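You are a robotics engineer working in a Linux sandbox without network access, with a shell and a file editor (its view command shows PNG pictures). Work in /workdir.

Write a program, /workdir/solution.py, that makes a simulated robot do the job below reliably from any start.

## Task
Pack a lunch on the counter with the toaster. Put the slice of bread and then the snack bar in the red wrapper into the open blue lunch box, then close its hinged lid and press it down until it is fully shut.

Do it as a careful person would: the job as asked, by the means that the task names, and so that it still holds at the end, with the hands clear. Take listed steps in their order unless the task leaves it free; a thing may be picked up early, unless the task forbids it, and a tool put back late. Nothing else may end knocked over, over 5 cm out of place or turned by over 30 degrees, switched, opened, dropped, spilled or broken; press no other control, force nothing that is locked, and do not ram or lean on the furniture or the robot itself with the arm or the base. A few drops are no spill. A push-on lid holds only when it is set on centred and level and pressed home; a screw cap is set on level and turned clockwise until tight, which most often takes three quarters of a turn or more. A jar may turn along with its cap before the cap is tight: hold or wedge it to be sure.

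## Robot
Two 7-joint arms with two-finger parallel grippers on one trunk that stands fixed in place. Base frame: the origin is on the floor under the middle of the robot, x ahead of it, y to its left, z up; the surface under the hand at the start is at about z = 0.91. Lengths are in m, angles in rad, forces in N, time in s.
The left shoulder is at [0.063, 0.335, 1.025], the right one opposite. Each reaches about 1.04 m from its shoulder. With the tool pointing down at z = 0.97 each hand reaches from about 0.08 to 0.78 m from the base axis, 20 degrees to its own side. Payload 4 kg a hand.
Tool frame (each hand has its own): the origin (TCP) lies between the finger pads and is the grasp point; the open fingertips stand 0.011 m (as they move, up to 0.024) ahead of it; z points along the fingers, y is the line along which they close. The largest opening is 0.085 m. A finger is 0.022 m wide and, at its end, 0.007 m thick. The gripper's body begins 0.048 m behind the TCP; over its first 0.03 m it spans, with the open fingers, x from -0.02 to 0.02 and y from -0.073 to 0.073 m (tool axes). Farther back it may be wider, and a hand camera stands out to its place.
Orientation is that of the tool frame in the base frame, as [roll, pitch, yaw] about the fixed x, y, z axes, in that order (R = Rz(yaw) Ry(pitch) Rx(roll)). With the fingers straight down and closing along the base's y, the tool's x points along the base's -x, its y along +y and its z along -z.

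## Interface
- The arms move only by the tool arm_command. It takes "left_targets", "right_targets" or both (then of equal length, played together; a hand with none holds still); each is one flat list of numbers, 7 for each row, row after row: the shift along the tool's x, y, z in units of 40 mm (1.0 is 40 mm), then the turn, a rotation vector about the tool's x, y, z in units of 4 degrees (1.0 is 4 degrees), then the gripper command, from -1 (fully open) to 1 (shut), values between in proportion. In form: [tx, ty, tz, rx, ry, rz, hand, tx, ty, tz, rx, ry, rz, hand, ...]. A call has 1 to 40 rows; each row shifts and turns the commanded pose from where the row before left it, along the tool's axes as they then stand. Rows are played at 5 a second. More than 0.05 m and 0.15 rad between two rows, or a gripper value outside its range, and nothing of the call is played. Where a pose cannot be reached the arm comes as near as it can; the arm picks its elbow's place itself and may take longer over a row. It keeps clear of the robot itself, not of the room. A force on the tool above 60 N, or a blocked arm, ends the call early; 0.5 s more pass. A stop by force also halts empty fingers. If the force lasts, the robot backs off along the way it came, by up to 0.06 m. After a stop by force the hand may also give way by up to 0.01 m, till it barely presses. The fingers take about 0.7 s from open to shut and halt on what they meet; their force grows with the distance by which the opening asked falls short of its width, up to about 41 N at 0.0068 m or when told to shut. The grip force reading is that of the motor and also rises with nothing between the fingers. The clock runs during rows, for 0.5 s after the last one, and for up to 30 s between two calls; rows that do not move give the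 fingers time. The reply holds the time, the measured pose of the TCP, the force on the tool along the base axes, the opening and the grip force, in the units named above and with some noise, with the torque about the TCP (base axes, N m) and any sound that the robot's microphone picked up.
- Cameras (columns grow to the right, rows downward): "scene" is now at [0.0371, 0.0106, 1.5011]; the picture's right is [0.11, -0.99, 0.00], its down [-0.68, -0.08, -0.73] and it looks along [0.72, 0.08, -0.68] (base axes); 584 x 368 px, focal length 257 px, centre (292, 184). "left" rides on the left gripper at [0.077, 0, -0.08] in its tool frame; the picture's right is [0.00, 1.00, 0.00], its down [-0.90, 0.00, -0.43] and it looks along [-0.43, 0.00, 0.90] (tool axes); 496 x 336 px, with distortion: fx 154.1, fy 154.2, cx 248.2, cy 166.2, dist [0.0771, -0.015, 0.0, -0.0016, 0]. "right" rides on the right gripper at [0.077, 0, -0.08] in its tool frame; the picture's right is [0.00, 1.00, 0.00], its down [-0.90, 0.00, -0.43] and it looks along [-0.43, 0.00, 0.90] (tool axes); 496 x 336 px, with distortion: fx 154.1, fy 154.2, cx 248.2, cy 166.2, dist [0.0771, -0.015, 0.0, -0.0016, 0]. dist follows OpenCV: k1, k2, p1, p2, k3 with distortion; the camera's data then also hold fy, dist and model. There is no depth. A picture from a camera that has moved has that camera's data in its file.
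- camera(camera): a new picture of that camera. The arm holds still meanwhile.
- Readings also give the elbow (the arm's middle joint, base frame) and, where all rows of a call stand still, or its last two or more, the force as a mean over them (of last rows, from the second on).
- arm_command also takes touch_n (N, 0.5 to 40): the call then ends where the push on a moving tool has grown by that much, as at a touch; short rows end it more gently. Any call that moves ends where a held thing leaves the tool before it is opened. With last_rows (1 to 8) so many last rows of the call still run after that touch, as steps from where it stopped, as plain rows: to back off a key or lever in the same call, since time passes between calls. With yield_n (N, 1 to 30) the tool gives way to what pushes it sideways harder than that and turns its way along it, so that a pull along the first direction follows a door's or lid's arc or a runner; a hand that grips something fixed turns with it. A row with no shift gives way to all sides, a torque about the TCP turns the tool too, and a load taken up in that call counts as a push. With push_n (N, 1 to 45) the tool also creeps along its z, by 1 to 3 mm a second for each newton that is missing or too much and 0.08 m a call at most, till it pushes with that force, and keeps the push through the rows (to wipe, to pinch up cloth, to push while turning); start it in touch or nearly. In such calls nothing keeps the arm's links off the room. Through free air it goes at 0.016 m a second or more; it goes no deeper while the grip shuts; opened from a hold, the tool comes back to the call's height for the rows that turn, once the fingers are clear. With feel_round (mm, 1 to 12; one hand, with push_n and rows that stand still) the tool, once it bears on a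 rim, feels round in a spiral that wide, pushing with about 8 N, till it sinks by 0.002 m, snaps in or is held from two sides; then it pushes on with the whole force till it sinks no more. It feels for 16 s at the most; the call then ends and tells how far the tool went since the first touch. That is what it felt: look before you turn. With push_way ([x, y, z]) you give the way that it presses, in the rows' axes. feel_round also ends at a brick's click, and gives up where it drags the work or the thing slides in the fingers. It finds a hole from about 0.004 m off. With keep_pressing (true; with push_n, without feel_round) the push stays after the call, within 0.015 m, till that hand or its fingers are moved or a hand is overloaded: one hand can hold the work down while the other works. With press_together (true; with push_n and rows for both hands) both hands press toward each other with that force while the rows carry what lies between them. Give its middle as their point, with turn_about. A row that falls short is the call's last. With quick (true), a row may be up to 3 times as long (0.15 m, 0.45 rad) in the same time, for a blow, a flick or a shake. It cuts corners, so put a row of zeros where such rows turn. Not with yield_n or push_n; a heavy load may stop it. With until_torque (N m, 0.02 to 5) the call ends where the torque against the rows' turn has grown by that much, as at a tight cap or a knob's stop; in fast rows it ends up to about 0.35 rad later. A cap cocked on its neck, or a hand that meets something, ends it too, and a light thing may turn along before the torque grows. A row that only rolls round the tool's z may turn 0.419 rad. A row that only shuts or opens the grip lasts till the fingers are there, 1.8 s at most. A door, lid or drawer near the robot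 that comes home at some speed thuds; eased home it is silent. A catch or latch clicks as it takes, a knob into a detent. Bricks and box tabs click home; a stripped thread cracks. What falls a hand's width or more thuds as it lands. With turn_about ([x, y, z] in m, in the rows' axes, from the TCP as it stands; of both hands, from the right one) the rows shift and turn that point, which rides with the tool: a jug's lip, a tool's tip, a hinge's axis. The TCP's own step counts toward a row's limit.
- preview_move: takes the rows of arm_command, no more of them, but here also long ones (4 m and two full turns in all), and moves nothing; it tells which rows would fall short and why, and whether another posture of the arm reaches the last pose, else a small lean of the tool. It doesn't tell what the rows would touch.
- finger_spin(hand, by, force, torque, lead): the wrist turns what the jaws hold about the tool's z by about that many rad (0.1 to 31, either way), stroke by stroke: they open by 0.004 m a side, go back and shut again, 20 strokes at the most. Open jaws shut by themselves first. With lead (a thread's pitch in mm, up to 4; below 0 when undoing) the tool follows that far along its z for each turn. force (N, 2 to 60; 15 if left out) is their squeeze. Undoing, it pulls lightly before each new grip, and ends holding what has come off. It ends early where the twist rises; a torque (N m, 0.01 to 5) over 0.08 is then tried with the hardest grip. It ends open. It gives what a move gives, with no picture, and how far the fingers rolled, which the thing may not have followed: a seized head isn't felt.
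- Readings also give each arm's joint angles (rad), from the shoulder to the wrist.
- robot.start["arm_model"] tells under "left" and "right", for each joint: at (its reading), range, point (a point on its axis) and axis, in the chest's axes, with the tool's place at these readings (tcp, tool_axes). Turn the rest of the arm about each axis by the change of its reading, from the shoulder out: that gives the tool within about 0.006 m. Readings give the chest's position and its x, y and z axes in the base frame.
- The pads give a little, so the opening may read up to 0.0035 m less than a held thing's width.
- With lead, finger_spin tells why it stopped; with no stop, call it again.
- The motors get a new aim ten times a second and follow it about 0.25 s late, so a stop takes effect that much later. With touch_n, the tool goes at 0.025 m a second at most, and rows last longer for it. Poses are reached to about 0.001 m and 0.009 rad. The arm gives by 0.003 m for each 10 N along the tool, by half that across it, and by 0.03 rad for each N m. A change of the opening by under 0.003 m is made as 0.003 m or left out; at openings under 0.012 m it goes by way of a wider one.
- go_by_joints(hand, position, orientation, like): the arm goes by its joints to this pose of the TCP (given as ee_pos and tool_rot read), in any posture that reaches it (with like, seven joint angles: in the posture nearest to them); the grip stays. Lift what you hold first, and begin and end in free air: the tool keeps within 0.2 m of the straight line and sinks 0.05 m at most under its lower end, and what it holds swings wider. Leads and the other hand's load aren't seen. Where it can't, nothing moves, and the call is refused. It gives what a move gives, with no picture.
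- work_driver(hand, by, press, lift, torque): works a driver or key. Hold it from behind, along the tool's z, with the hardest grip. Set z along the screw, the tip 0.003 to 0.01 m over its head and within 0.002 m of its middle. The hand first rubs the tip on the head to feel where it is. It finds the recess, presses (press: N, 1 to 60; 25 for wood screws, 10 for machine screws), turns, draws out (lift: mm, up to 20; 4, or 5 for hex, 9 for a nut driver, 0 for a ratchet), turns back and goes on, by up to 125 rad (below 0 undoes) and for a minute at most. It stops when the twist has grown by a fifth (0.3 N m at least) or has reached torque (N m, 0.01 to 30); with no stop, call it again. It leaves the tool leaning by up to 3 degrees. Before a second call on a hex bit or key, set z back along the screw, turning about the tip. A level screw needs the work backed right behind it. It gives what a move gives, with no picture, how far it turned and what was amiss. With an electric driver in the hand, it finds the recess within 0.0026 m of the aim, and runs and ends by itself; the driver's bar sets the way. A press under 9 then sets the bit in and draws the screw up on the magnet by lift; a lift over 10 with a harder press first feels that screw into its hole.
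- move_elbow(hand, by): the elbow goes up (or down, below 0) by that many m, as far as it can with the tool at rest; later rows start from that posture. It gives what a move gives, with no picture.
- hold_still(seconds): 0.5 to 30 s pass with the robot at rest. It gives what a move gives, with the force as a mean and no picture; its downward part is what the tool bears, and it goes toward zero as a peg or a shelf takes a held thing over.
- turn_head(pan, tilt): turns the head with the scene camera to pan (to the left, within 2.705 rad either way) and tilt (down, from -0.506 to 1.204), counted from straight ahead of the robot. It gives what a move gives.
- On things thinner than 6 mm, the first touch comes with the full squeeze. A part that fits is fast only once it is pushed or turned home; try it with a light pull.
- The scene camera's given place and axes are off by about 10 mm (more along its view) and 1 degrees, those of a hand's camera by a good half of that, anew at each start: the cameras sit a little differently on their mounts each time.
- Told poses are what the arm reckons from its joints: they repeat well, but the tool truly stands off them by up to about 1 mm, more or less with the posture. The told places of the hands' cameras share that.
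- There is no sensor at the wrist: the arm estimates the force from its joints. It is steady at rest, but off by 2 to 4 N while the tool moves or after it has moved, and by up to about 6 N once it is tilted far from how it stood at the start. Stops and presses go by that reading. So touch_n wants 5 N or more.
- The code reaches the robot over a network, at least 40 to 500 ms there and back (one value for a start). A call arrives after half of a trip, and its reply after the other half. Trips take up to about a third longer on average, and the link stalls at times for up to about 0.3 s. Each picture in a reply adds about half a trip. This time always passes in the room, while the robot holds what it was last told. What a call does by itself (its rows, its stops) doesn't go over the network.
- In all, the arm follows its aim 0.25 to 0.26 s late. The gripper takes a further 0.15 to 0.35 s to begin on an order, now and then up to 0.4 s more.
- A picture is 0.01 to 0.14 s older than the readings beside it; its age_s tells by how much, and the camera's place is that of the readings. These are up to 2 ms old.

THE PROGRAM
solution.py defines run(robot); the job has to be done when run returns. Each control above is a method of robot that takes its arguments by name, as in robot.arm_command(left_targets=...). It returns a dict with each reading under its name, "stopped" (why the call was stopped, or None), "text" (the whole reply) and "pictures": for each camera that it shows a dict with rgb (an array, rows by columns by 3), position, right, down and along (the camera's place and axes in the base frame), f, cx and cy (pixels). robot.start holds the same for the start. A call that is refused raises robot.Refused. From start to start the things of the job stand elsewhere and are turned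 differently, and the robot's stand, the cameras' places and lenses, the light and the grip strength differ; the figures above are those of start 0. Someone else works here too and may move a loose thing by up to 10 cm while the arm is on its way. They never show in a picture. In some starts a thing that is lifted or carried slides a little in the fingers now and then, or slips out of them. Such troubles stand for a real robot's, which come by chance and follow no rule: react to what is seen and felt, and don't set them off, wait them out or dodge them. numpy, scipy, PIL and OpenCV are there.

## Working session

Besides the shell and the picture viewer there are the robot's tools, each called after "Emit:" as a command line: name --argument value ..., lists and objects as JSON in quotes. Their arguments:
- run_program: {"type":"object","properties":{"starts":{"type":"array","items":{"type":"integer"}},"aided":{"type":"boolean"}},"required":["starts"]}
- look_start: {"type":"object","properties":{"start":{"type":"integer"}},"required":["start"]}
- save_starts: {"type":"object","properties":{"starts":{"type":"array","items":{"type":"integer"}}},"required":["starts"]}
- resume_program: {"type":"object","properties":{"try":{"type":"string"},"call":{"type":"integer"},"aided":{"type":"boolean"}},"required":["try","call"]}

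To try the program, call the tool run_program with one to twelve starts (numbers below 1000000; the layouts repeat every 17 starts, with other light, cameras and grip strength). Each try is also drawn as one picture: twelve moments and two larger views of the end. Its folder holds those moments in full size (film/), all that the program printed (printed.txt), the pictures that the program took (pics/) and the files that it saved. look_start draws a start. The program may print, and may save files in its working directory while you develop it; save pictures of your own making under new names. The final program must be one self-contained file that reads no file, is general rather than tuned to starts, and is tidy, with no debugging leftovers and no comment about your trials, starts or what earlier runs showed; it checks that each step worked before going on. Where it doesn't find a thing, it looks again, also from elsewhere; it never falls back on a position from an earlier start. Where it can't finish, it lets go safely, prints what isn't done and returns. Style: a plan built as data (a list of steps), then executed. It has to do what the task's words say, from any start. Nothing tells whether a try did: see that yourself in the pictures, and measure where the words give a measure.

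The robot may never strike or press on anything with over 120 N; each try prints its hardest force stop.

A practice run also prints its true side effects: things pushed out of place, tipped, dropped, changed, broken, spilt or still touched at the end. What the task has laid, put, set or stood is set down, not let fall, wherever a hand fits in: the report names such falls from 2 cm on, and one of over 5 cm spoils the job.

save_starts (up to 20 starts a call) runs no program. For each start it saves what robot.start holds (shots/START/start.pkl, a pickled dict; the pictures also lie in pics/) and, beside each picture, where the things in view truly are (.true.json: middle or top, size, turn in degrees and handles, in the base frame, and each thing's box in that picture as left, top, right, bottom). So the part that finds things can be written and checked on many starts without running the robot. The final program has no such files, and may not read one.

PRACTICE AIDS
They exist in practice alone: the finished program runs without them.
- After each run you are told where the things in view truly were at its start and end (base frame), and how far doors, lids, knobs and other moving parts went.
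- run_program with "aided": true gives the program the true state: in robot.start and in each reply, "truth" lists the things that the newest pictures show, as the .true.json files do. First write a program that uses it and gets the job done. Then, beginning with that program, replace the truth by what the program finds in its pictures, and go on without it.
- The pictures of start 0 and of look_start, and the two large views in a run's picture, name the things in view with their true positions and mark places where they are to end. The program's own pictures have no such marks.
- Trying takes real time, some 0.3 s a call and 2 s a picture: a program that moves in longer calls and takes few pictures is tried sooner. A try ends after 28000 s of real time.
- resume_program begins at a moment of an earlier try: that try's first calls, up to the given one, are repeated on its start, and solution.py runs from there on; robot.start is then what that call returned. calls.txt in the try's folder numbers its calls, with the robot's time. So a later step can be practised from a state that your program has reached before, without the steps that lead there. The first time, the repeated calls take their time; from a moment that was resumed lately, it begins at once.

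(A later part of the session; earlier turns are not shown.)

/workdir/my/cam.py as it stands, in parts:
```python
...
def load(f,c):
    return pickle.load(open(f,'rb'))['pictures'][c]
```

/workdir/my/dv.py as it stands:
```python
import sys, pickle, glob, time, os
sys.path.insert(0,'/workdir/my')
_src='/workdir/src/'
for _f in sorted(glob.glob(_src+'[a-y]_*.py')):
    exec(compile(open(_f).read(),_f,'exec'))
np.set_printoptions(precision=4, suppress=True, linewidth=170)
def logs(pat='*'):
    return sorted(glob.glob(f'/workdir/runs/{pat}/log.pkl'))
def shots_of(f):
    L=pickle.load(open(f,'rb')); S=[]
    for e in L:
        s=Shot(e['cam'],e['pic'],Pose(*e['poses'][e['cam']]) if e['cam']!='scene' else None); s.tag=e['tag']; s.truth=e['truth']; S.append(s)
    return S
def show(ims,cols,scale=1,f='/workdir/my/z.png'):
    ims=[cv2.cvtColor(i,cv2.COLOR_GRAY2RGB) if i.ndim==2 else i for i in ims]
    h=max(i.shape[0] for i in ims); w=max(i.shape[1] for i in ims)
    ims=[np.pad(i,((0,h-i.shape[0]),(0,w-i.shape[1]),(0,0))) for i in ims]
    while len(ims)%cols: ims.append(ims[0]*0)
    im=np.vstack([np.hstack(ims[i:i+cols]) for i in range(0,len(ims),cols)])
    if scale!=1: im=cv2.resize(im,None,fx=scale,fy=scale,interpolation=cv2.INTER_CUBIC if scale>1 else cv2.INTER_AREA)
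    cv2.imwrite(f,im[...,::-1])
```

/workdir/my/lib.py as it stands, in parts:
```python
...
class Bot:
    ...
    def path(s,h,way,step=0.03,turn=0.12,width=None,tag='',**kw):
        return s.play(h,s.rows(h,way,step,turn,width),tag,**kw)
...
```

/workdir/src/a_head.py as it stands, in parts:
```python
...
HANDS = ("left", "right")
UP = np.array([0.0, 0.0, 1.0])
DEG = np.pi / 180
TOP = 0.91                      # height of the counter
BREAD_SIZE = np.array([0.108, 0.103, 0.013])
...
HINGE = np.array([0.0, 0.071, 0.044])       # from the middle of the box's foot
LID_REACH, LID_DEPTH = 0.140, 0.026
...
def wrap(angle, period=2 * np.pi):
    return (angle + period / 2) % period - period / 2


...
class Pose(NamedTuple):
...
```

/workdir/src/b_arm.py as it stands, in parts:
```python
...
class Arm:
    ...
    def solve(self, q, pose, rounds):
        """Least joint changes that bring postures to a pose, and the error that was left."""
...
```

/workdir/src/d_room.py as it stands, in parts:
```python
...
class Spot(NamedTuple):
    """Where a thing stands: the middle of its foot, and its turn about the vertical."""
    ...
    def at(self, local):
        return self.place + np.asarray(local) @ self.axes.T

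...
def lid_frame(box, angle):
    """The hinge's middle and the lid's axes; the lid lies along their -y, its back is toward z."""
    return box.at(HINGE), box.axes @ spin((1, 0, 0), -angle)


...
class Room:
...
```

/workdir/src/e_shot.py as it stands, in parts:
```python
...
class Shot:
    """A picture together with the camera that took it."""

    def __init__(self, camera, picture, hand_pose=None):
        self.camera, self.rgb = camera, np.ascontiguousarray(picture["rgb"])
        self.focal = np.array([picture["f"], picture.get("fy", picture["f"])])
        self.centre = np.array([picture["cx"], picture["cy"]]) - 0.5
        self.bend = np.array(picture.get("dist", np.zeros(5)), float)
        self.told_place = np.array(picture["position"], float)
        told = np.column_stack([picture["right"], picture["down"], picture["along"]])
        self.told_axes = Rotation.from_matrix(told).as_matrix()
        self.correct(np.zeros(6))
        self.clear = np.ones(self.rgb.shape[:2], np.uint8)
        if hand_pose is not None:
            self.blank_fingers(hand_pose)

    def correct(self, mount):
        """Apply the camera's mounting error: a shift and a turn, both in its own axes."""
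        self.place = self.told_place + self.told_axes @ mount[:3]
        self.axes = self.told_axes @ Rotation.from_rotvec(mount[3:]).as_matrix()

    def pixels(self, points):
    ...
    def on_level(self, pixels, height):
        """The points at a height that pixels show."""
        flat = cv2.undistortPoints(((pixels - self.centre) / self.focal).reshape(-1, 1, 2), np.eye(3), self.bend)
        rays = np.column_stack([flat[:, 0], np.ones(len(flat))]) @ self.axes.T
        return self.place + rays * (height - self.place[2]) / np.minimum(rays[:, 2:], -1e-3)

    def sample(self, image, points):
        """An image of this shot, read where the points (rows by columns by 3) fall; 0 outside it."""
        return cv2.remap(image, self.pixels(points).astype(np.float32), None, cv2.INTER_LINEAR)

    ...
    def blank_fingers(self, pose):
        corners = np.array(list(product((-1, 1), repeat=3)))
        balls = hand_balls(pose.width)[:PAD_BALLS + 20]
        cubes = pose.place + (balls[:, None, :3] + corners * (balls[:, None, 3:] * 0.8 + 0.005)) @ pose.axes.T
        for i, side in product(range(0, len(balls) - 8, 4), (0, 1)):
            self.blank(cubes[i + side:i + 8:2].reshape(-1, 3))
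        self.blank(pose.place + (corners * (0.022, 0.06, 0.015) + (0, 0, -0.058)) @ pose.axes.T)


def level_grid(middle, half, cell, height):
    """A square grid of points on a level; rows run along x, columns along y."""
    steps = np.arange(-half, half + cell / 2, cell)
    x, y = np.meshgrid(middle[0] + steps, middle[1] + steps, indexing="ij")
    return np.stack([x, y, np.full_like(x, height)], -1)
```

View /workdir/my/z.png

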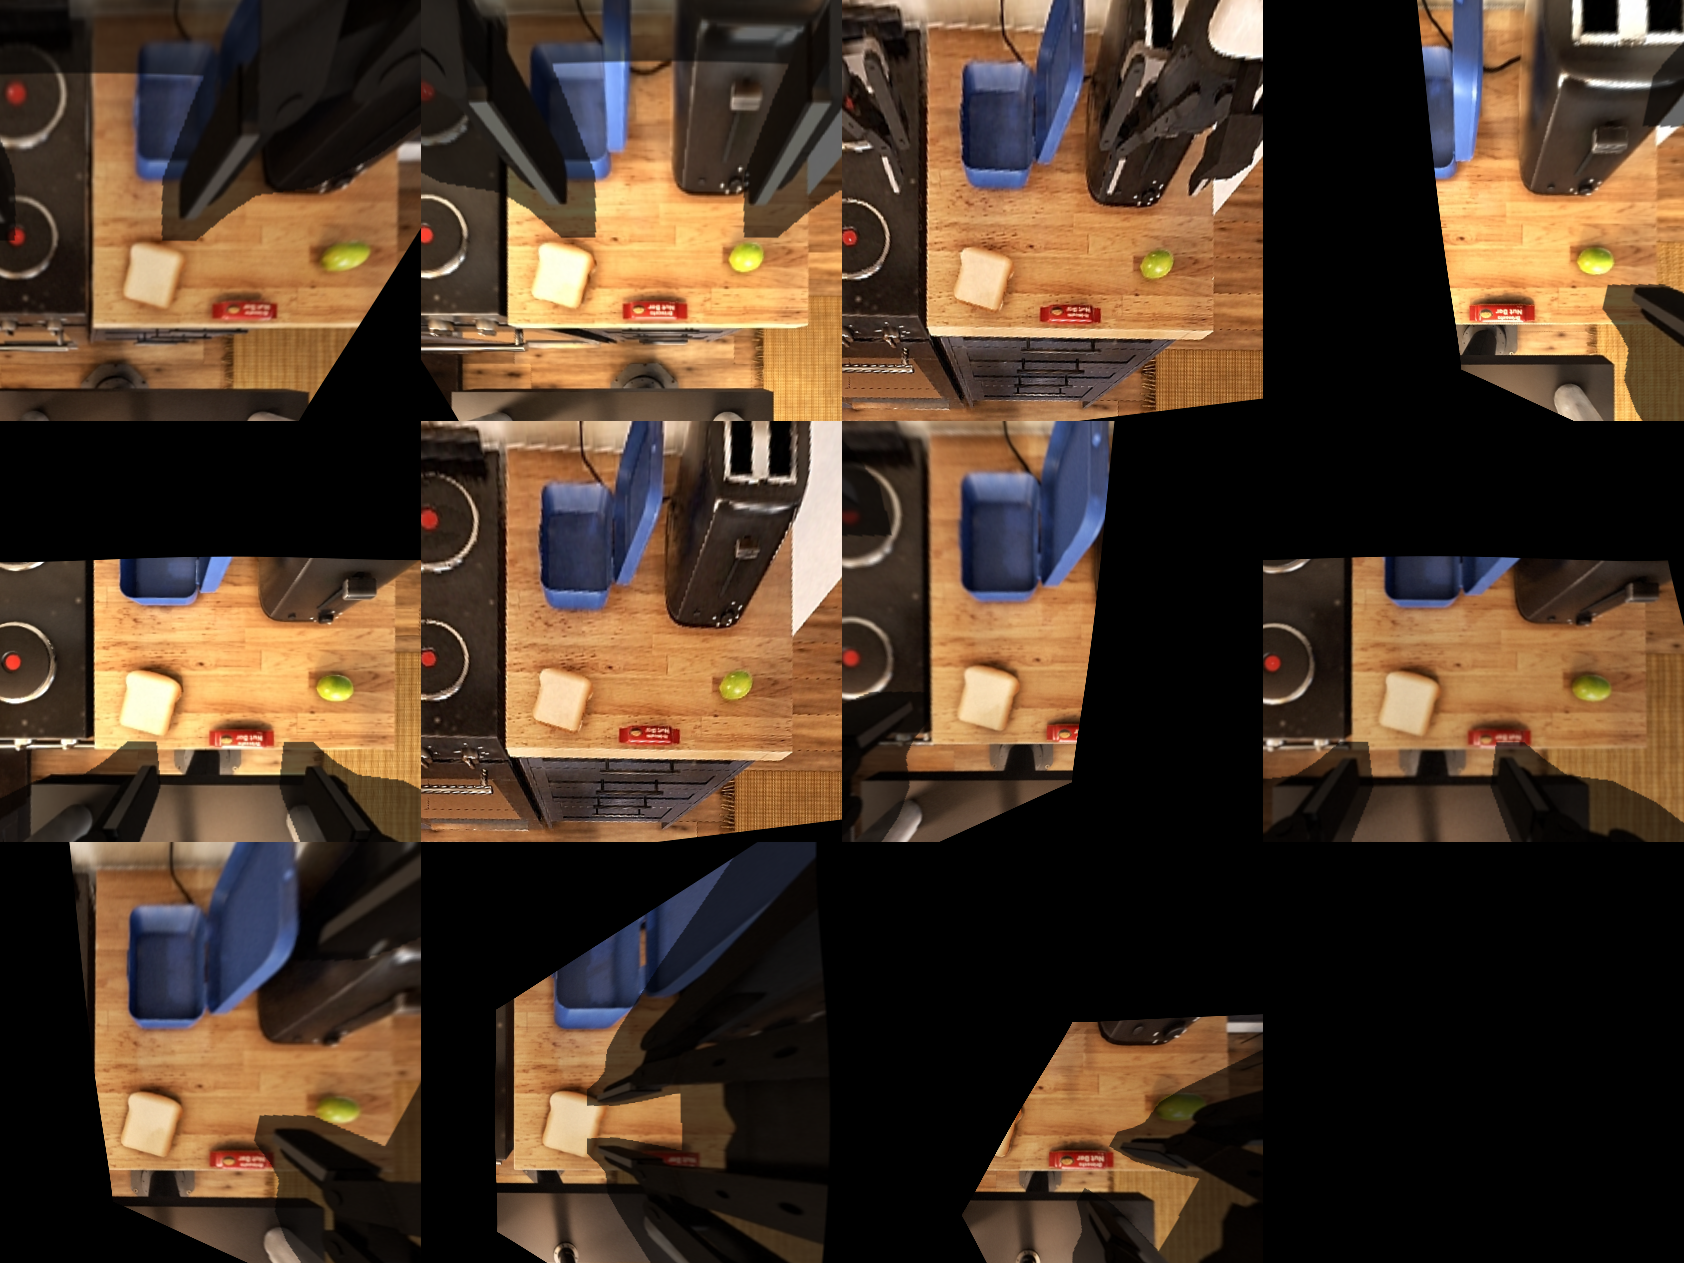

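```bash
cd /workdir/src
cat > f_calib.py <<'E'

# ---------------------------------------------------------------- calibration on the wood grain

def bare_wood(shot):
    """Where a shot shows bare wood."""
    hue, saturation, value = cv2.split(cv2.cvtColor(cv2.blur(shot.rgb, (3, 3)), cv2.COLOR_RGB2HSV))
    warm = (hue > 4) & (hue < 29) & (saturation > 50) & (value > 50) & (shot.clear > 0)
    return np.uint8(warm)


def grain_matches(shots, middle, reach):
    """Pairs of pixels in two shots that show the same patch of grain, with how sharply they match."""
    cell, half = 0.002, 14
    grid = level_grid(middle, 0.36, cell, TOP)
    grains, usable = [], []
    for shot in shots:
        wood = shot.sample(bare_wood(shot) * 255, grid) > 250
        grey = np.log(shot.sample(shot.rgb[..., 1].astype(np.float32), grid) + 10) * wood
        local = cv2.GaussianBlur(grey, (0, 0), 5) / (cv2.GaussianBlur(np.float32(wood), (0, 0), 5) + 1e-3)
        grains.append(cv2.GaussianBlur(np.clip(grey - local, -0.15, 0.15) * wood, (0, 0), 1.2))
        usable.append(cv2.blur(np.float32(wood), (2 * half + 5,) * 2) > 0.98)
    matches, wide = [], half + reach
    lattice = range(wide, len(grid) - wide, 16)
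    for a, b in product(range(len(shots)), repeat=2):
        found = []
        for row, col in product(lattice, lattice) if a < b else ():
            if not (usable[a][row, col] and usable[b][row, col]):
                continue
            score = cv2.matchTemplate(grains[b][row - wide:row + wide + 1, col - wide:col + wide + 1],
                                      grains[a][row - half:row + half + 1, col - half:col + half + 1],
                                      cv2.TM_CCOEFF_NORMED)
            i, j = np.unravel_index(score.argmax(), score.shape)
            if score[i, j] < 0.7 or not (0 < i < 2 * reach and 0 < j < 2 * reach):
                continue
            s = score[i - 1:i + 2, j - 1:j + 2].astype(float)
            twist = (s[0, 2] + s[2, 0] - s[0, 0] - s[2, 2]) / 4
            bend = np.array([[2 * s[1, 1] - s[0, 1] - s[2, 1], twist], [twist, 2 * s[1, 1] - s[1, 0] - s[1, 2]]])
            if np.linalg.eigvalsh(bend)[0] > 0.004:
                offset = (i - reach, j - reach) + np.linalg.solve(bend, [s[2, 1] - s[0, 1], s[1, 2] - s[1, 0]]) / 2
                found.append((grid[row, col], grid[row, col] + np.append(offset * cell, 0),
                              np.linalg.cholesky(bend / np.trace(bend))))
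        if found:
            here, there, sharpness = map(np.array, zip(*found))
            matches.append((shots[a], shots[a].pixels(here), shots[b], shots[b].pixels(there), sharpness))
    return matches


def calibrate(shots, middle):
    """Each camera's mounting error, such that all shots agree on where the counter's grain lies."""
    cameras = HANDS + ("scene",)
    spread = np.concatenate([np.repeat([0.006, 0.6 * DEG], 3) * (2 if c == "scene" else 1) for c in cameras])

    def misfit(errors):
        mounts = dict(zip(cameras, (errors * spread).reshape(-1, 6)))
        for shot in shots:
            shot.correct(mounts[shot.camera])
        apart = [np.einsum("ni,nij->nj", (a.on_level(in_a, TOP) - b.on_level(in_b, TOP))[:, :2], sharpness).ravel()
                 for a, in_a, b, in_b, sharpness in matches]
        return np.concatenate([*apart, errors * 0.0006])

    errors = np.zeros(len(spread))
    for reach, slack in ((20, 0.004), (8, 0.0015), (4, 0.0007)):
        matches = grain_matches(shots, middle, reach)
        errors = least_squares(misfit, errors, loss="cauchy", f_scale=slack, diff_step=None, max_nfev=25).x
        left_over = misfit(errors)
    agreeing = (np.abs(left_over) < 0.001).sum() // 2
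    return dict(zip(cameras, (errors * spread).reshape(-1, 6))), agreeing, len(left_over) // 2

E
cd /workdir/my; cat > t2.py <<'E'
from dv import *
for f in logs('015*'):
    S=shots_of(f); t=time.time()
    sv=[s for s in S if s.tag in('start','s','parked')]
    M,ag,n=calibrate(sv,(0.55,-0.1)); print(f,ag,n,round(time.time()-t,1))
    for c in M: print('  ',c,(M[c][:3]*1000).round(1),(M[c][3:]/DEG).round(2))
    M2,ag,n=calibrate(S,(0.55,-0.1)); print(' all',ag,n)
    for c in M: print('  ',c,(M2[c][:3]*1000).round(1),(M2[c][3:]/DEG).round(2))
    for s in S: s.correct(M[s.camera])
ims=[]
G=level_grid((0.42,-0.02),0.2,0.001,TOP)[::-1,::-1]
show([s.sample(s.rgb,G) for s in S],4)
E
python3 t2.py
```

```text
/workdir/runs/015_start102/log.pkl 1893 2084 2.3
   left [ 1.7 -0.7 -3.2] [0.44 0.57 0.07]
   right [-5.8 -4.1  2.1] [-0.06 -0.09 -0.15]
   scene [ -0.4  -5.3 -14.6] [-0.02  1.08 -1.35]
 all 2204 2471
   left [ 1.8  0.  -3.9] [0.53 0.56 0.12]
   right [-6.3 -3.2  2.1] [ 0.06 -0.06 -0.09]
   scene [  0.2  -5.5 -15.7] [-0.02  1.03 -1.32]
/workdir/runs/015_start105/log.pkl 1573 1685 2.2
   left [ 1.9  0.2 18.7] [ 0.06 -0.64  0.25]
   right [-6.5 -5.   5.1] [ 0.29  0.03 -0.22]
   scene [ 3.2 -3.   3.9] [-0.03 -0.61  0.67]
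 all 1799 1964
   left [ 2.1  0.1 18.6] [ 0.05 -0.65  0.25]
   right [-6.3 -4.9  5. ] [ 0.3   0.02 -0.24]
   scene [ 3.1 -2.9  3.7] [-0.03 -0.61  0.65]
```

View /workdir/my/z.png

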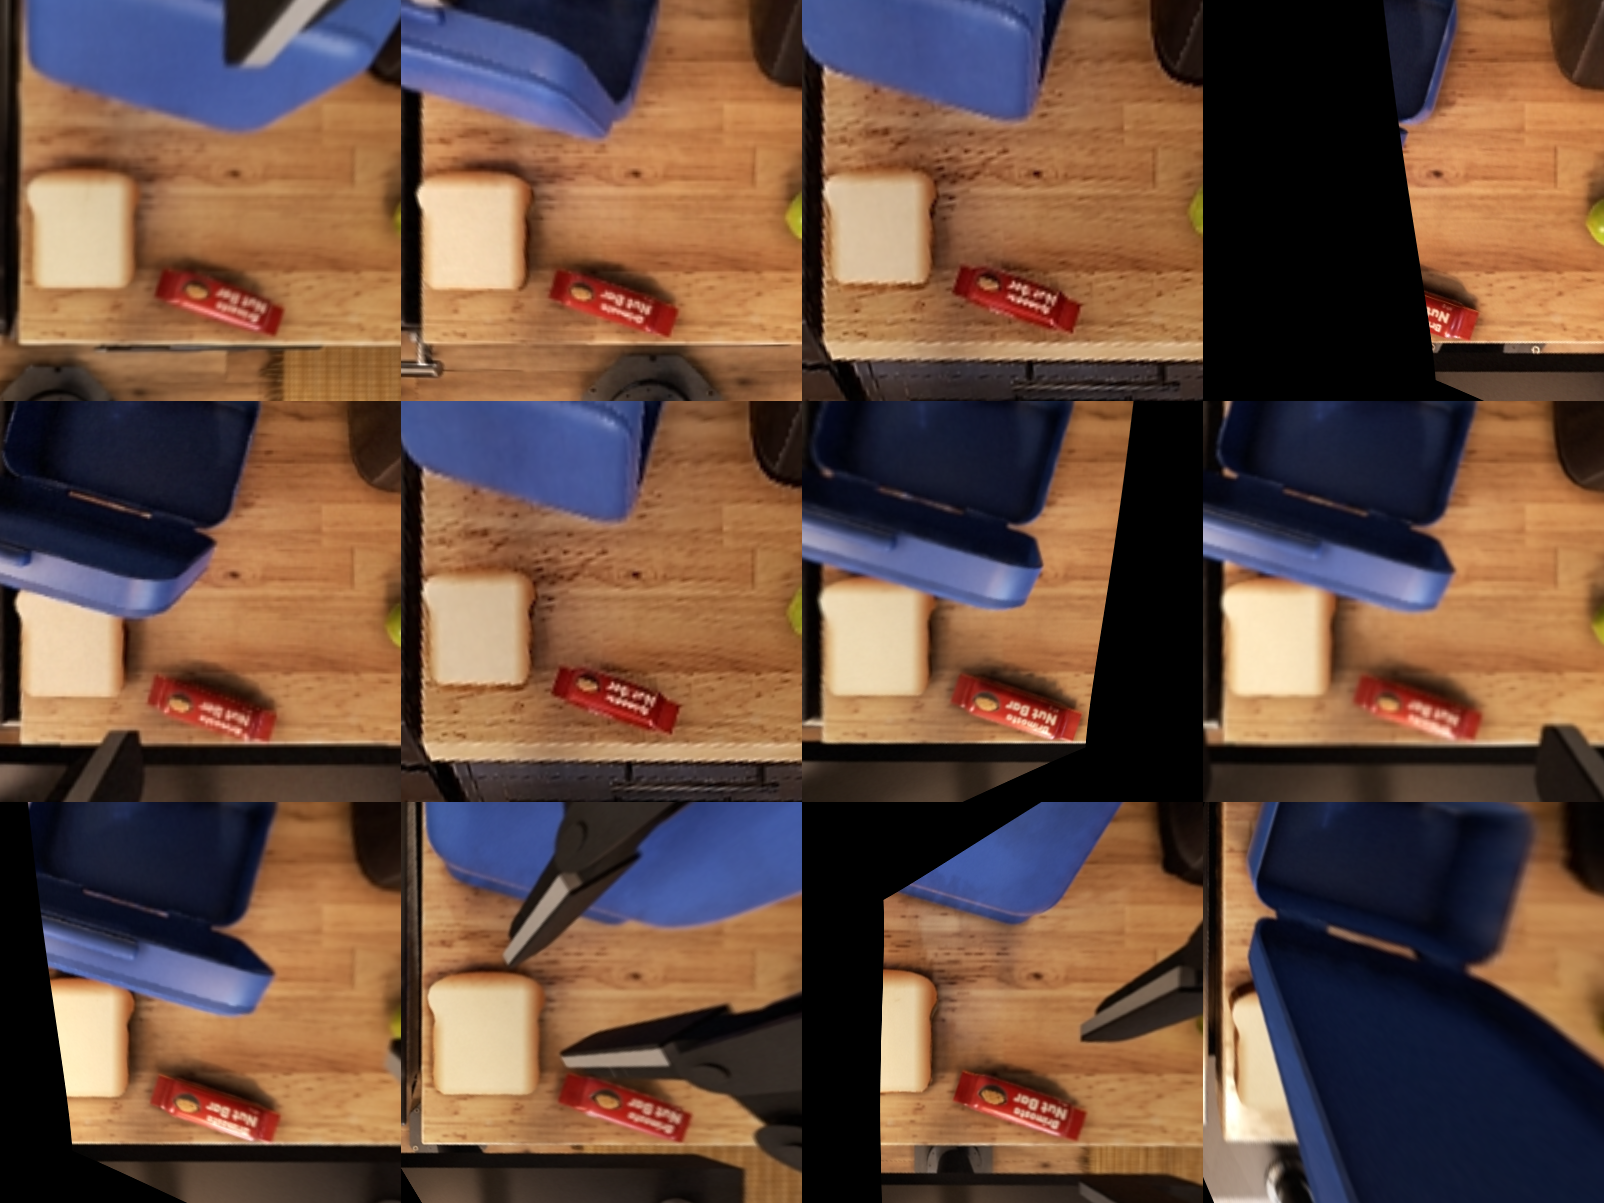

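```bash
cd /workdir/src
python3 - <<'E'
s=open('e_shot.py').read()
s=s.replace('''        self.correct(np.zeros(6))
        self.clear = np.ones(self.rgb.shape[:2], np.uint8)
        if hand_pose is not None:
            self.blank_fingers(hand_pose)
''','''        self.correct(mount)
        self.clear = np.ones(self.rgb.shape[:2], np.uint8)
''').replace("def __init__(self, camera, picture, hand_pose=None):","def __init__(self, camera, picture, mount=np.zeros(6)):")
s=s.replace("(balls[:, None, 3:] * 0.8 + 0.005)","(balls[:, None, 3:] * 0.8 + 0.002)")
open('e_shot.py','w').write(s)
s=open('f_calib.py').read()
s=s.replace(" & (shot.clear > 0)","").replace(", diff_step=None","")
open('f_calib.py','w').write(s)
s=open('../my/dv.py').read()
s=s.replace("s=Shot(e['cam'],e['pic'],Pose(*e['poses'][e['cam']]) if e['cam']!='scene' else None);","s=Shot(e['cam'],e['pic']); s.pose=Pose(*e['poses'][e['cam']]) if e['cam']!='scene' else None;")
s+='''
def calibrated(f):
    S=shots_of(f); c=f.replace('log.pkl','mount.pkl')
    if not os.path.exists(c): pickle.dump(calibrate([s for s in S if s.tag in('start','s','parked')],(0.55,-0.1))[0],open(c,'wb'))
    M=pickle.load(open(c,'rb'))
    for s in S:
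        s.correct(M[s.camera])
        if s.pose: s.blank_fingers(s.pose)
    return S
def tspot(T,n):
    return Spot(np.array([*T[n]['centre'][:2],TOP]),T[n].get('yaw',0)*DEG)
'''
open('../my/dv.py','w').write(s)
E
cat > g_find.py <<'E'

# ---------------------------------------------------------------- finding things

def rounded(half_x, half_y, radius, height):
    """The outline of a rectangle with round corners, at a height."""
    angles = np.arange(4)[:, None] * np.pi / 2 + np.linspace(0, np.pi / 2, 5)
    middles = np.array([[1, 1], [-1, 1], [-1, -1], [1, -1]])[:, None] * (half_x - radius, half_y - radius)
    flat = (middles + radius * np.stack([np.cos(angles), np.sin(angles)], -1)).reshape(-1, 2)
    return np.column_stack([flat, np.full(len(flat), height)])


TRAY = np.vstack([rounded(0.100, 0.064, 0.018, 0), rounded(0.105, 0.069, 0.02, 0.043)])
LID = np.vstack([rounded(0.105, 0.069, 0.02, 0), rounded(0.102, 0.066, 0.02, LID_DEPTH)]) - (0, HINGE[1], 0)


def box_shape(spot, lid):
    hinge, axes = lid_frame(spot, lid)
    return [spot.at(TRAY), hinge + LID @ axes.T]

E
cd ../my; cat > t3.py <<'E'
from dv import *
ims=[]
for f,idx in ((logs('015_start105')[0],(4,6,8,11)),(logs('015_start102')[0],(6,8))):
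    S=calibrated(f)
    for i in idx:
        s=S[i]; K=3; im=cv2.resize(s.rgb,None,fx=K,fy=K,interpolation=cv2.INTER_CUBIC)
        parts=box_shape(tspot(s.truth,'lunch box'),105*DEG); allp=[]
        for P in parts:
            for ring in (P[:20],P[20:]):
                ring=np.concatenate([np.linspace(a,b,6) for a,b in zip(ring,np.roll(ring,-1,0))])
                px=(s.pixels(ring)+0.5)*K-0.5; allp.append(px); cv2.polylines(im,[np.int32(px*16)],True,(0,255,0),1,cv2.LINE_AA,4)
        px=np.vstack(allp); c=np.int32((np.clip(px.min(0),0,None)+px.max(0))/2); x0=max(0,min(c[0]-350,im.shape[1]-700)); y0=max(0,min(c[1]-300,im.shape[0]-600))
        ims.append((255*(im[y0:y0+600,x0:x0+700]/255)**0.7).astype(np.uint8))
show(ims,3,0.95)
E
python3 t3.py
```

```text
(no output)
```

View /workdir/my/z.png

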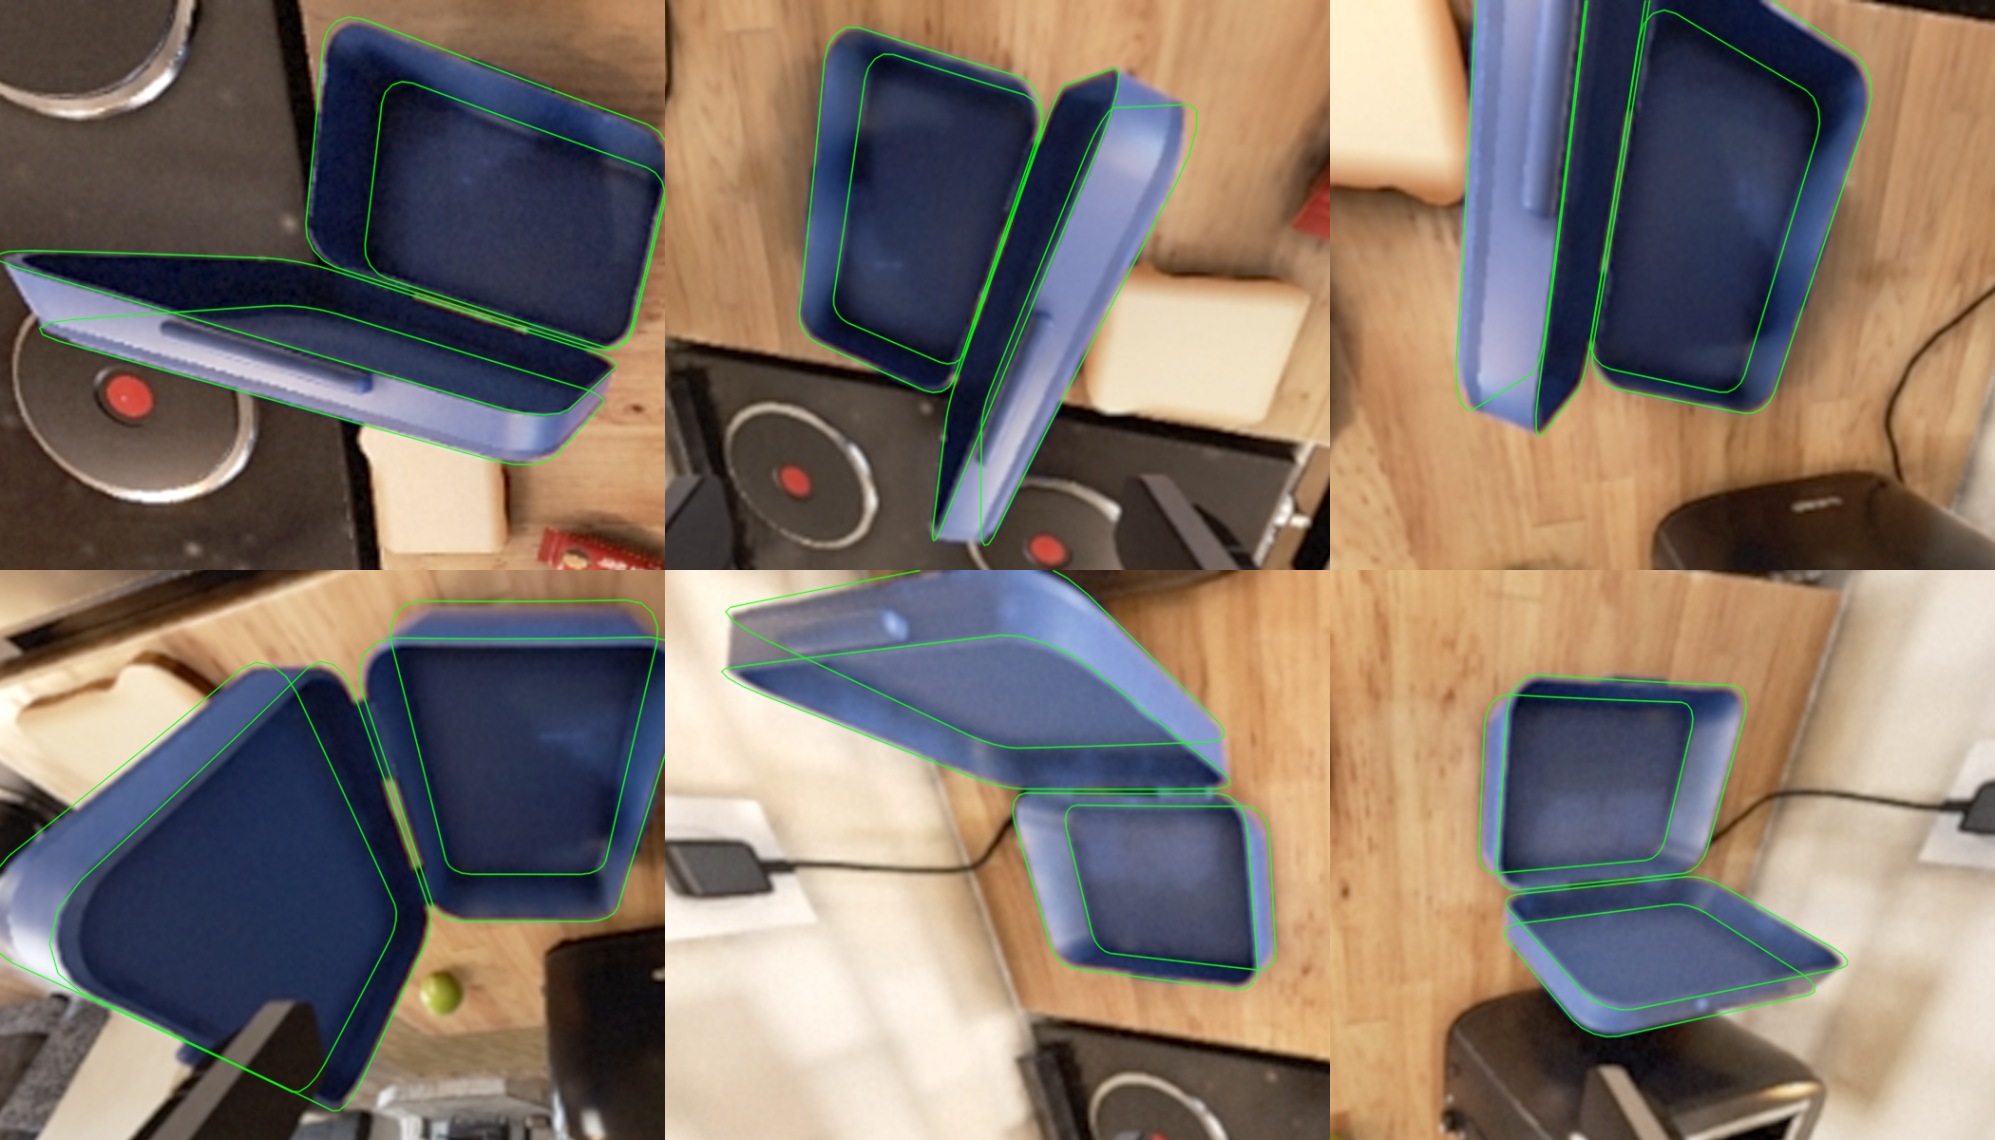

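```bash
cd /workdir/src
cat > g_find.py <<'E'

# ---------------------------------------------------------------- finding things

def rounded(half_x, half_y, radius, height):
    """The outline of a rectangle with round corners, at a height."""
    angles = np.arange(4)[:, None] * np.pi / 2 + np.linspace(0, np.pi / 2, 4)
    middles = np.array([[1, 1], [-1, 1], [-1, -1], [1, -1]])[:, None] * (half_x - radius, half_y - radius)
    flat = (middles + radius * np.stack([np.cos(angles), np.sin(angles)], -1)).reshape(-1, 2)
    return np.column_stack([flat, np.full(len(flat), height)])


# Shapes as convex parts, each given by its corners.
TRAY = np.vstack([rounded(0.097, 0.061, 0.018, 0), rounded(0.104, 0.068, 0.02, 0.043)])
LID = np.vstack([rounded(0.104, 0.068, 0.02, 0), rounded(0.100, 0.064, 0.02, LID_DEPTH)]) - (0, HINGE[1], 0)
BAR = np.vstack([rounded(0.062, 0.017, 0.001, 0.0105), rounded(0.05, 0.014, 0.001, 0.021),
                 rounded(0.05, 0.014, 0.001, 0)])
CRUMB = [rounded(0.049, 0.042, 0.006, 0) - (0.002, 0, 0), rounded(0.013, 0.047, 0.011, 0) + (0.034, 0, 0)]
TOASTER = np.vstack([rounded(0.135, 0.085, 0.04, 0), rounded(0.13, 0.08, 0.04, 0.18)])


def box_shape(spot, lid):
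    hinge, axes = lid_frame(spot, lid)
    return [spot.at(TRAY), hinge + LID @ axes.T]


def ramp(x, low, high):
    return np.clip((x - low) / (high - low), 0, 1).astype(np.float32)


def channels(shot):
    return cv2.split(shot.rgb.astype(np.float32))


def blueness(shot):
    red, green, blue = channels(shot)
    return ramp((blue - np.maximum(red, green)) / (blue + red + 20), 0.02, 0.12)


def redness(shot):
    red, green, blue = channels(shot)
    return ramp((red - 2 * green + blue) / (red + green + 20), 0.12, 0.3) * (red > 1.3 * blue)


def greenness(shot):
    red, green, blue = channels(shot)
    return ramp((green - red) / (green + red + 20), -0.02, 0.03) * (green > 1.5 * blue + 10)


def darkness(shot):
    red, green, blue = channels(shot)
    return ramp(red, 110, 70) * (1 - blueness(shot))


def paleness(shot):
    """How much a pixel has the colour of crumb rather than that of the wood in the same picture."""
    red, green, blue = channels(shot)
    wood = shot.sample(np.dstack([blue, bare_wood(shot)]), level_grid((0.55, -0.1), 0.25, 0.005, TOP))
    wood = wood[wood[..., 1] > 0.99, 0]
    level = np.percentile(wood, 40) if len(wood) > 200 else 100
    return ramp(blue, 1.15 * level + 10, 1.15 * level + 50) * (red > 1.08 * blue) * (green > 1.02 * blue)


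def blobs(shot, mask, height, room, gap=3):
    """The patches of a mask that lie over the counter or the hob: (area in m2, place, outline in pixels)."""
    solid = cv2.morphologyEx(np.uint8(mask > 0.5) * shot.clear, cv2.MORPH_CLOSE, np.ones((gap, gap), np.uint8))
    found = []
    for outline in cv2.findContours(solid, cv2.RETR_EXTERNAL, cv2.CHAIN_APPROX_SIMPLE)[0]:
        if cv2.contourArea(outline) > 12:
            points = np.float32(shot.on_level(np.float64(outline[:, 0]), height)[:, :2])
            moments = cv2.moments(points)
            place = np.array([moments["m10"], moments["m01"], 0]) / max(moments["m00"], 1e-9) + TOP * UP
            x, y, _ = room.corner.local(place)
            if -0.03 < x < 0.57 and -0.62 < y < 0.3:
                found.append((moments["m00"], place, outline))
    return found


class Evidence:
    """Masks of a thing in some shots, against which a shape is scored."""

    def __init__(self, shots, masks):
        self.views = [(shot, mask * shot.clear) for shot, mask in zip(shots, masks)]

    def overlap(self, parts):
        """Intersection over union of the shape's silhouette with the masks, and the share of it in view."""
        both = either = drawn = whole = 0.0
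        for shot, mask in self.views:
            canvas = np.zeros(mask.shape, np.uint8)
            for part in parts:
                hull = cv2.convexHull(np.int32(np.round(shot.pixels(part) * 16)))
                cv2.fillConvexPoly(canvas, hull, 1, cv2.LINE_8, 4)
                whole += cv2.contourArea(hull) / 256
            canvas &= shot.clear
            count = cv2.countNonZero(canvas)
            common = cv2.mean(mask, canvas)[0] * count
            both, either, drawn = both + common, either + count + cv2.sumElems(mask)[0] - common, drawn + count
        return both / max(either, 1), drawn / max(whole, 1)

    def fit(self, shape, guesses, steps, tries=3):
        """The parameters with which a shape covers the masks best, and the overlap then."""
        def misfit(scaled):
            return -self.overlap(shape(scaled * steps))[0]

        def polish(scaled, size):
            simplex = scaled + size * np.vstack([np.zeros(len(steps)), np.eye(len(steps))])
            return minimize(misfit, scaled, method="Nelder-Mead",
                            options=dict(initial_simplex=simplex, xatol=size / 12, fatol=1, maxfev=150))

        ranked = sorted(np.array(guesses) / steps, key=misfit)[:tries]
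        best = polish(min((polish(guess, 1.0) for guess in ranked), key=lambda r: r.fun).x, 0.3)
        return best.x * steps, -best.fun


def standing(x, y, yaw):
    return Spot(np.array([x, y, TOP]), float(wrap(yaw)))


def filled(outlines, shape):
    mask = np.zeros(shape, np.float32)
    for outline in outlines:
        cv2.drawContours(mask, [outline], -1, 1, -1)
    return mask


def find_box(shots, room, lids):
    """The box's spot and its lid's angle, of which `lids` are first guesses; None if it isn't seen."""
    masks, places = [], []
    for shot in shots:
        blue = blueness(shot)
        patches = [b for b in blobs(shot, blue, TOP + 0.045, room) if b[0] > 0.002] if room.box is None else []
        places += [place for _, place, _ in patches]
        outlines = cv2.findContours(np.uint8(blue > 0.5), cv2.RETR_EXTERNAL, cv2.CHAIN_APPROX_SIMPLE)[0]
        masks.append(filled(sorted(outlines, key=cv2.contourArea)[-1:], blue.shape))
    evidence = Evidence(shots, masks)

    def shape(p):
        return box_shape(standing(*p[:3]), p[3])

    steps = np.array([0.01, 0.01, 6 * DEG, 6 * DEG])
    if room.box is not None:
        guesses = [(*room.box.place[:2], room.box.yaw, lid) for lid in lids]
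    else:
        middle = np.median(places, 0)
        offsets = product(np.arange(-0.09, 0.1, 0.03), repeat=2)
        guesses = [(*(middle[:2] + offset), yaw * DEG, lids[0]) for offset in offsets for yaw in range(0, 360, 20)]
    best, overlap = evidence.fit(shape, guesses, steps)
    return standing(*best[:3]), best[3], overlap


def find_bar(shot, room, rise=0.0):
    red = redness(shot)
    results = []
    for area, place, outline in blobs(shot, red, TOP + rise + 0.012, room, 5):
        if 0.0018 < area < 0.009:
            evidence = Evidence([shot], [filled([cv2.convexHull(outline)], red.shape)])
            best, overlap = evidence.fit(lambda p: [standing(*p).at(BAR) + rise * UP],
                                         [(*place[:2], yaw * DEG) for yaw in range(0, 180, 10)],
                                         np.array([0.005, 0.005, 5 * DEG]), 1)
            results.append((overlap, standing(*best)))
    return max(results, key=lambda r: r[0], default=(0, None))


def find_bread(shot, room, rise=0.0):
    pale, height = paleness(shot), rise + BREAD_SIZE[2]
    results = []
    for area, place, outline in blobs(shot, pale, TOP + height, room, 1):
        if 0.004 < area < 0.016:
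            near = cv2.dilate(filled([outline], pale.shape), np.ones((5, 5), np.uint8))
            evidence = Evidence([shot], [pale * near])
            best, overlap = evidence.fit(lambda p: [standing(*p).at(part) + height * UP for part in CRUMB],
                                         [(*place[:2], yaw * DEG) for yaw in range(0, 360, 10)],
                                         np.array([0.005, 0.005, 5 * DEG]), 5)
            results.append((overlap, standing(*best)))
    return max(results, key=lambda r: r[0], default=(0, None))

E
cd ../my; cat > t4.py <<'E'
from dv import *
ims=[]
for f in logs('015*'):
    S=calibrated(f); T=S[-1].truth; k=T['toaster browning dial']['centre']; d=np.array([k[0]-0.571,k[1]+0.28,0])
    room=Room(corner=Spot(np.array([0.325,0.155,TOP])+d,0))
    def err(sp,n,per=2*np.pi):
        if sp is None: return None
        t=tspot(T,n); return (np.round((sp.place-t.place)[:2]*1000,1).tolist(), round(wrap(sp.yaw-t.yaw,per)/DEG,1))
    t=time.time(); b,l,o=find_box([s for s in S if s.tag in('s','parked')],room,[105*DEG]); print(f,'box',err(b,'lunch box'),l/DEG,o,time.time()-t)
    room.box=b
    for s in S:
        t=time.time()
        b,l,o=find_box([s],room,[105*DEG]); o2,ba=find_bar(s,room); o3,br=find_bread(s,room)
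        print(s.tag,s.camera,'box',err(b,'lunch box'),round(l/DEG,1),round(o,2),'bar',err(ba,'snack bar',np.pi),round(o2,2),'bread',err(br,'slice of bread'),round(o3,2),round(time.time()-t,1))
        ims.append(np.uint8(255*np.dstack([np.maximum(redness(s),paleness(s)),np.maximum(greenness(s),paleness(s)),np.maximum(blueness(s),0.3*(1-s.clear))])))
show(ims,5,0.65)
E
python3 t4.py
```

```text
/workdir/runs/015_start102/log.pkl box ([1.9, -1.1], -0.6) 105.1646080046185 0.9240621197434364 1.261911392211914
start left box ([3.9, -3.2], 1.1) 107.4 0.99 bar ([1.9, 0.6], 2.0) 0.94 bread ([-1.2, 4.5], -13.1) 0.95 0.1
start right box ([3.5, -0.4], 0.4) 105.2 0.94 bar ([2.6, 0.1], -0.1) 0.93 bread ([-2.3, 3.4], -13.1) 0.89 0.2
start scene box ([2.1, -3.1], -1.8) 103.3 0.92 bar ([0.3, 0.2], 2.1) 0.92 bread ([-1.0, 2.8], -13.1) 0.94 0.2
s right box ([-0.9, 2.1], 0.4) 106.4 0.9 bar ([1.9, -1.4], 0.5) 0.95 bread None 0 0.0
s right box ([1.4, -0.2], 0.5) 104.1 0.97 bar ([3.5, -1.8], -0.3) 0.9 bread ([0.5, 3.3], -13.0) 0.93 0.1
parked scene box ([2.1, -3.3], -2.0) 102.7 0.92 bar ([0.4, 1.0], 1.7) 0.92 bread ([-2.0, 2.5], -14.8) 0.94 0.2
s left box ([0.0, -0.8], -1.2) 104.5 0.92 bar ([2.9, -1.3], 1.1) 0.96 bread ([-0.2, 3.5], -14.1) 0.94 0.1
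s left box ([1.9, -0.3], 1.3) 106.1 0.97 bar ([3.7, 1.7], 1.2) 0.92 bread ([-0.7, 2.8], -13.6) 0.94 0.1
s left box ([0.9, -2.1], -0.0) 105.9 0.93 bar ([2.3, -0.0], -0.5) 0.94 bread ([-1.5, 3.9], -13.6) 0.94 0.1
bread left box ([0.9, 0.6], 0.8) 103.6 0.98 bar None 0 bread ([-1.1, 5.1], -12.9) 0.94 0.1
bar left box ([1.9, -1.1], -0.6) 105.0 0.0 bar ([1.2, 0.5], -0.2) 0.94 bread None 0 0.0
/workdir/runs/015_start105/log.pkl box ([-0.8, 1.8], 0.4) 104.59918788234799 0.9622489959839358 1.3354825973510742
start left box ([1.6, 0.6], 2.1) 104.6 0.96 bar ([-0.4, 1.5], -0.8) 0.91 bread ([-2.7, 3.4], -0.1) 0.94 0.1
start right box ([0.1, 4.5], 1.8) 104.2 0.96 bar ([-0.1, -0.9], -0.5) 0.89 bread ([-3.2, 5.4], -0.6) 0.92 0.1
start scene box ([2.8, 4.0], 1.9) 103.9 0.95 bar ([0.3, -0.0], -0.7) 0.91 bread ([-3.1, 3.4], 0.4) 0.93 0.2
s right box ([0.7, 2.6], -1.2) 108.9 0.97 bar None 0 bread None 0 0.0
s right box ([-0.7, 1.8], 0.8) 104.2 0.97 bar ([0.7, 0.4], 0.5) 0.91 bread ([-19.7, 5.8], -3.8) 0.7 0.1
parked scene box ([2.5, 3.9], 2.0) 104.4 0.95 bar ([1.5, 0.8], -0.8) 0.92 bread ([-2.7, 3.3], 0.5) 0.93 0.2
s left box ([-0.3, 1.5], 0.5) 104.5 0.97 bar ([1.3, 0.2], 0.2) 0.93 bread ([-3.1, 4.0], 1.4) 0.8 0.1
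s left box ([-0.3, 2.4], 0.1) 104.8 0.96 bar ([2.5, 0.5], 0.6) 0.91 bread ([-0.8, 4.5], 2.2) 0.8 0.1
s left box ([-0.5, 2.2], 1.2) 105.2 0.97 bar ([2.2, 0.4], 1.0) 0.92 bread ([-5.8, 1.3], 175.2) 0.94 0.1
bread left box ([48.8, 24.8], 14.8) 75.4 0.89 bar ([1.3, 2.7], 0.4) 0.98 bread ([-4.1, 4.0], 1.1) 0.94 0.1
bar left box ([4.4, -2.9], -1.1) 113.7 0.98 bar ([0.4, 0.7], 0.1) 0.93 bread None 0 0.0
box left box ([-1.6, -2.6], -1.5) 105.8 0.96 bar None 0 bread None 0 0.0
```

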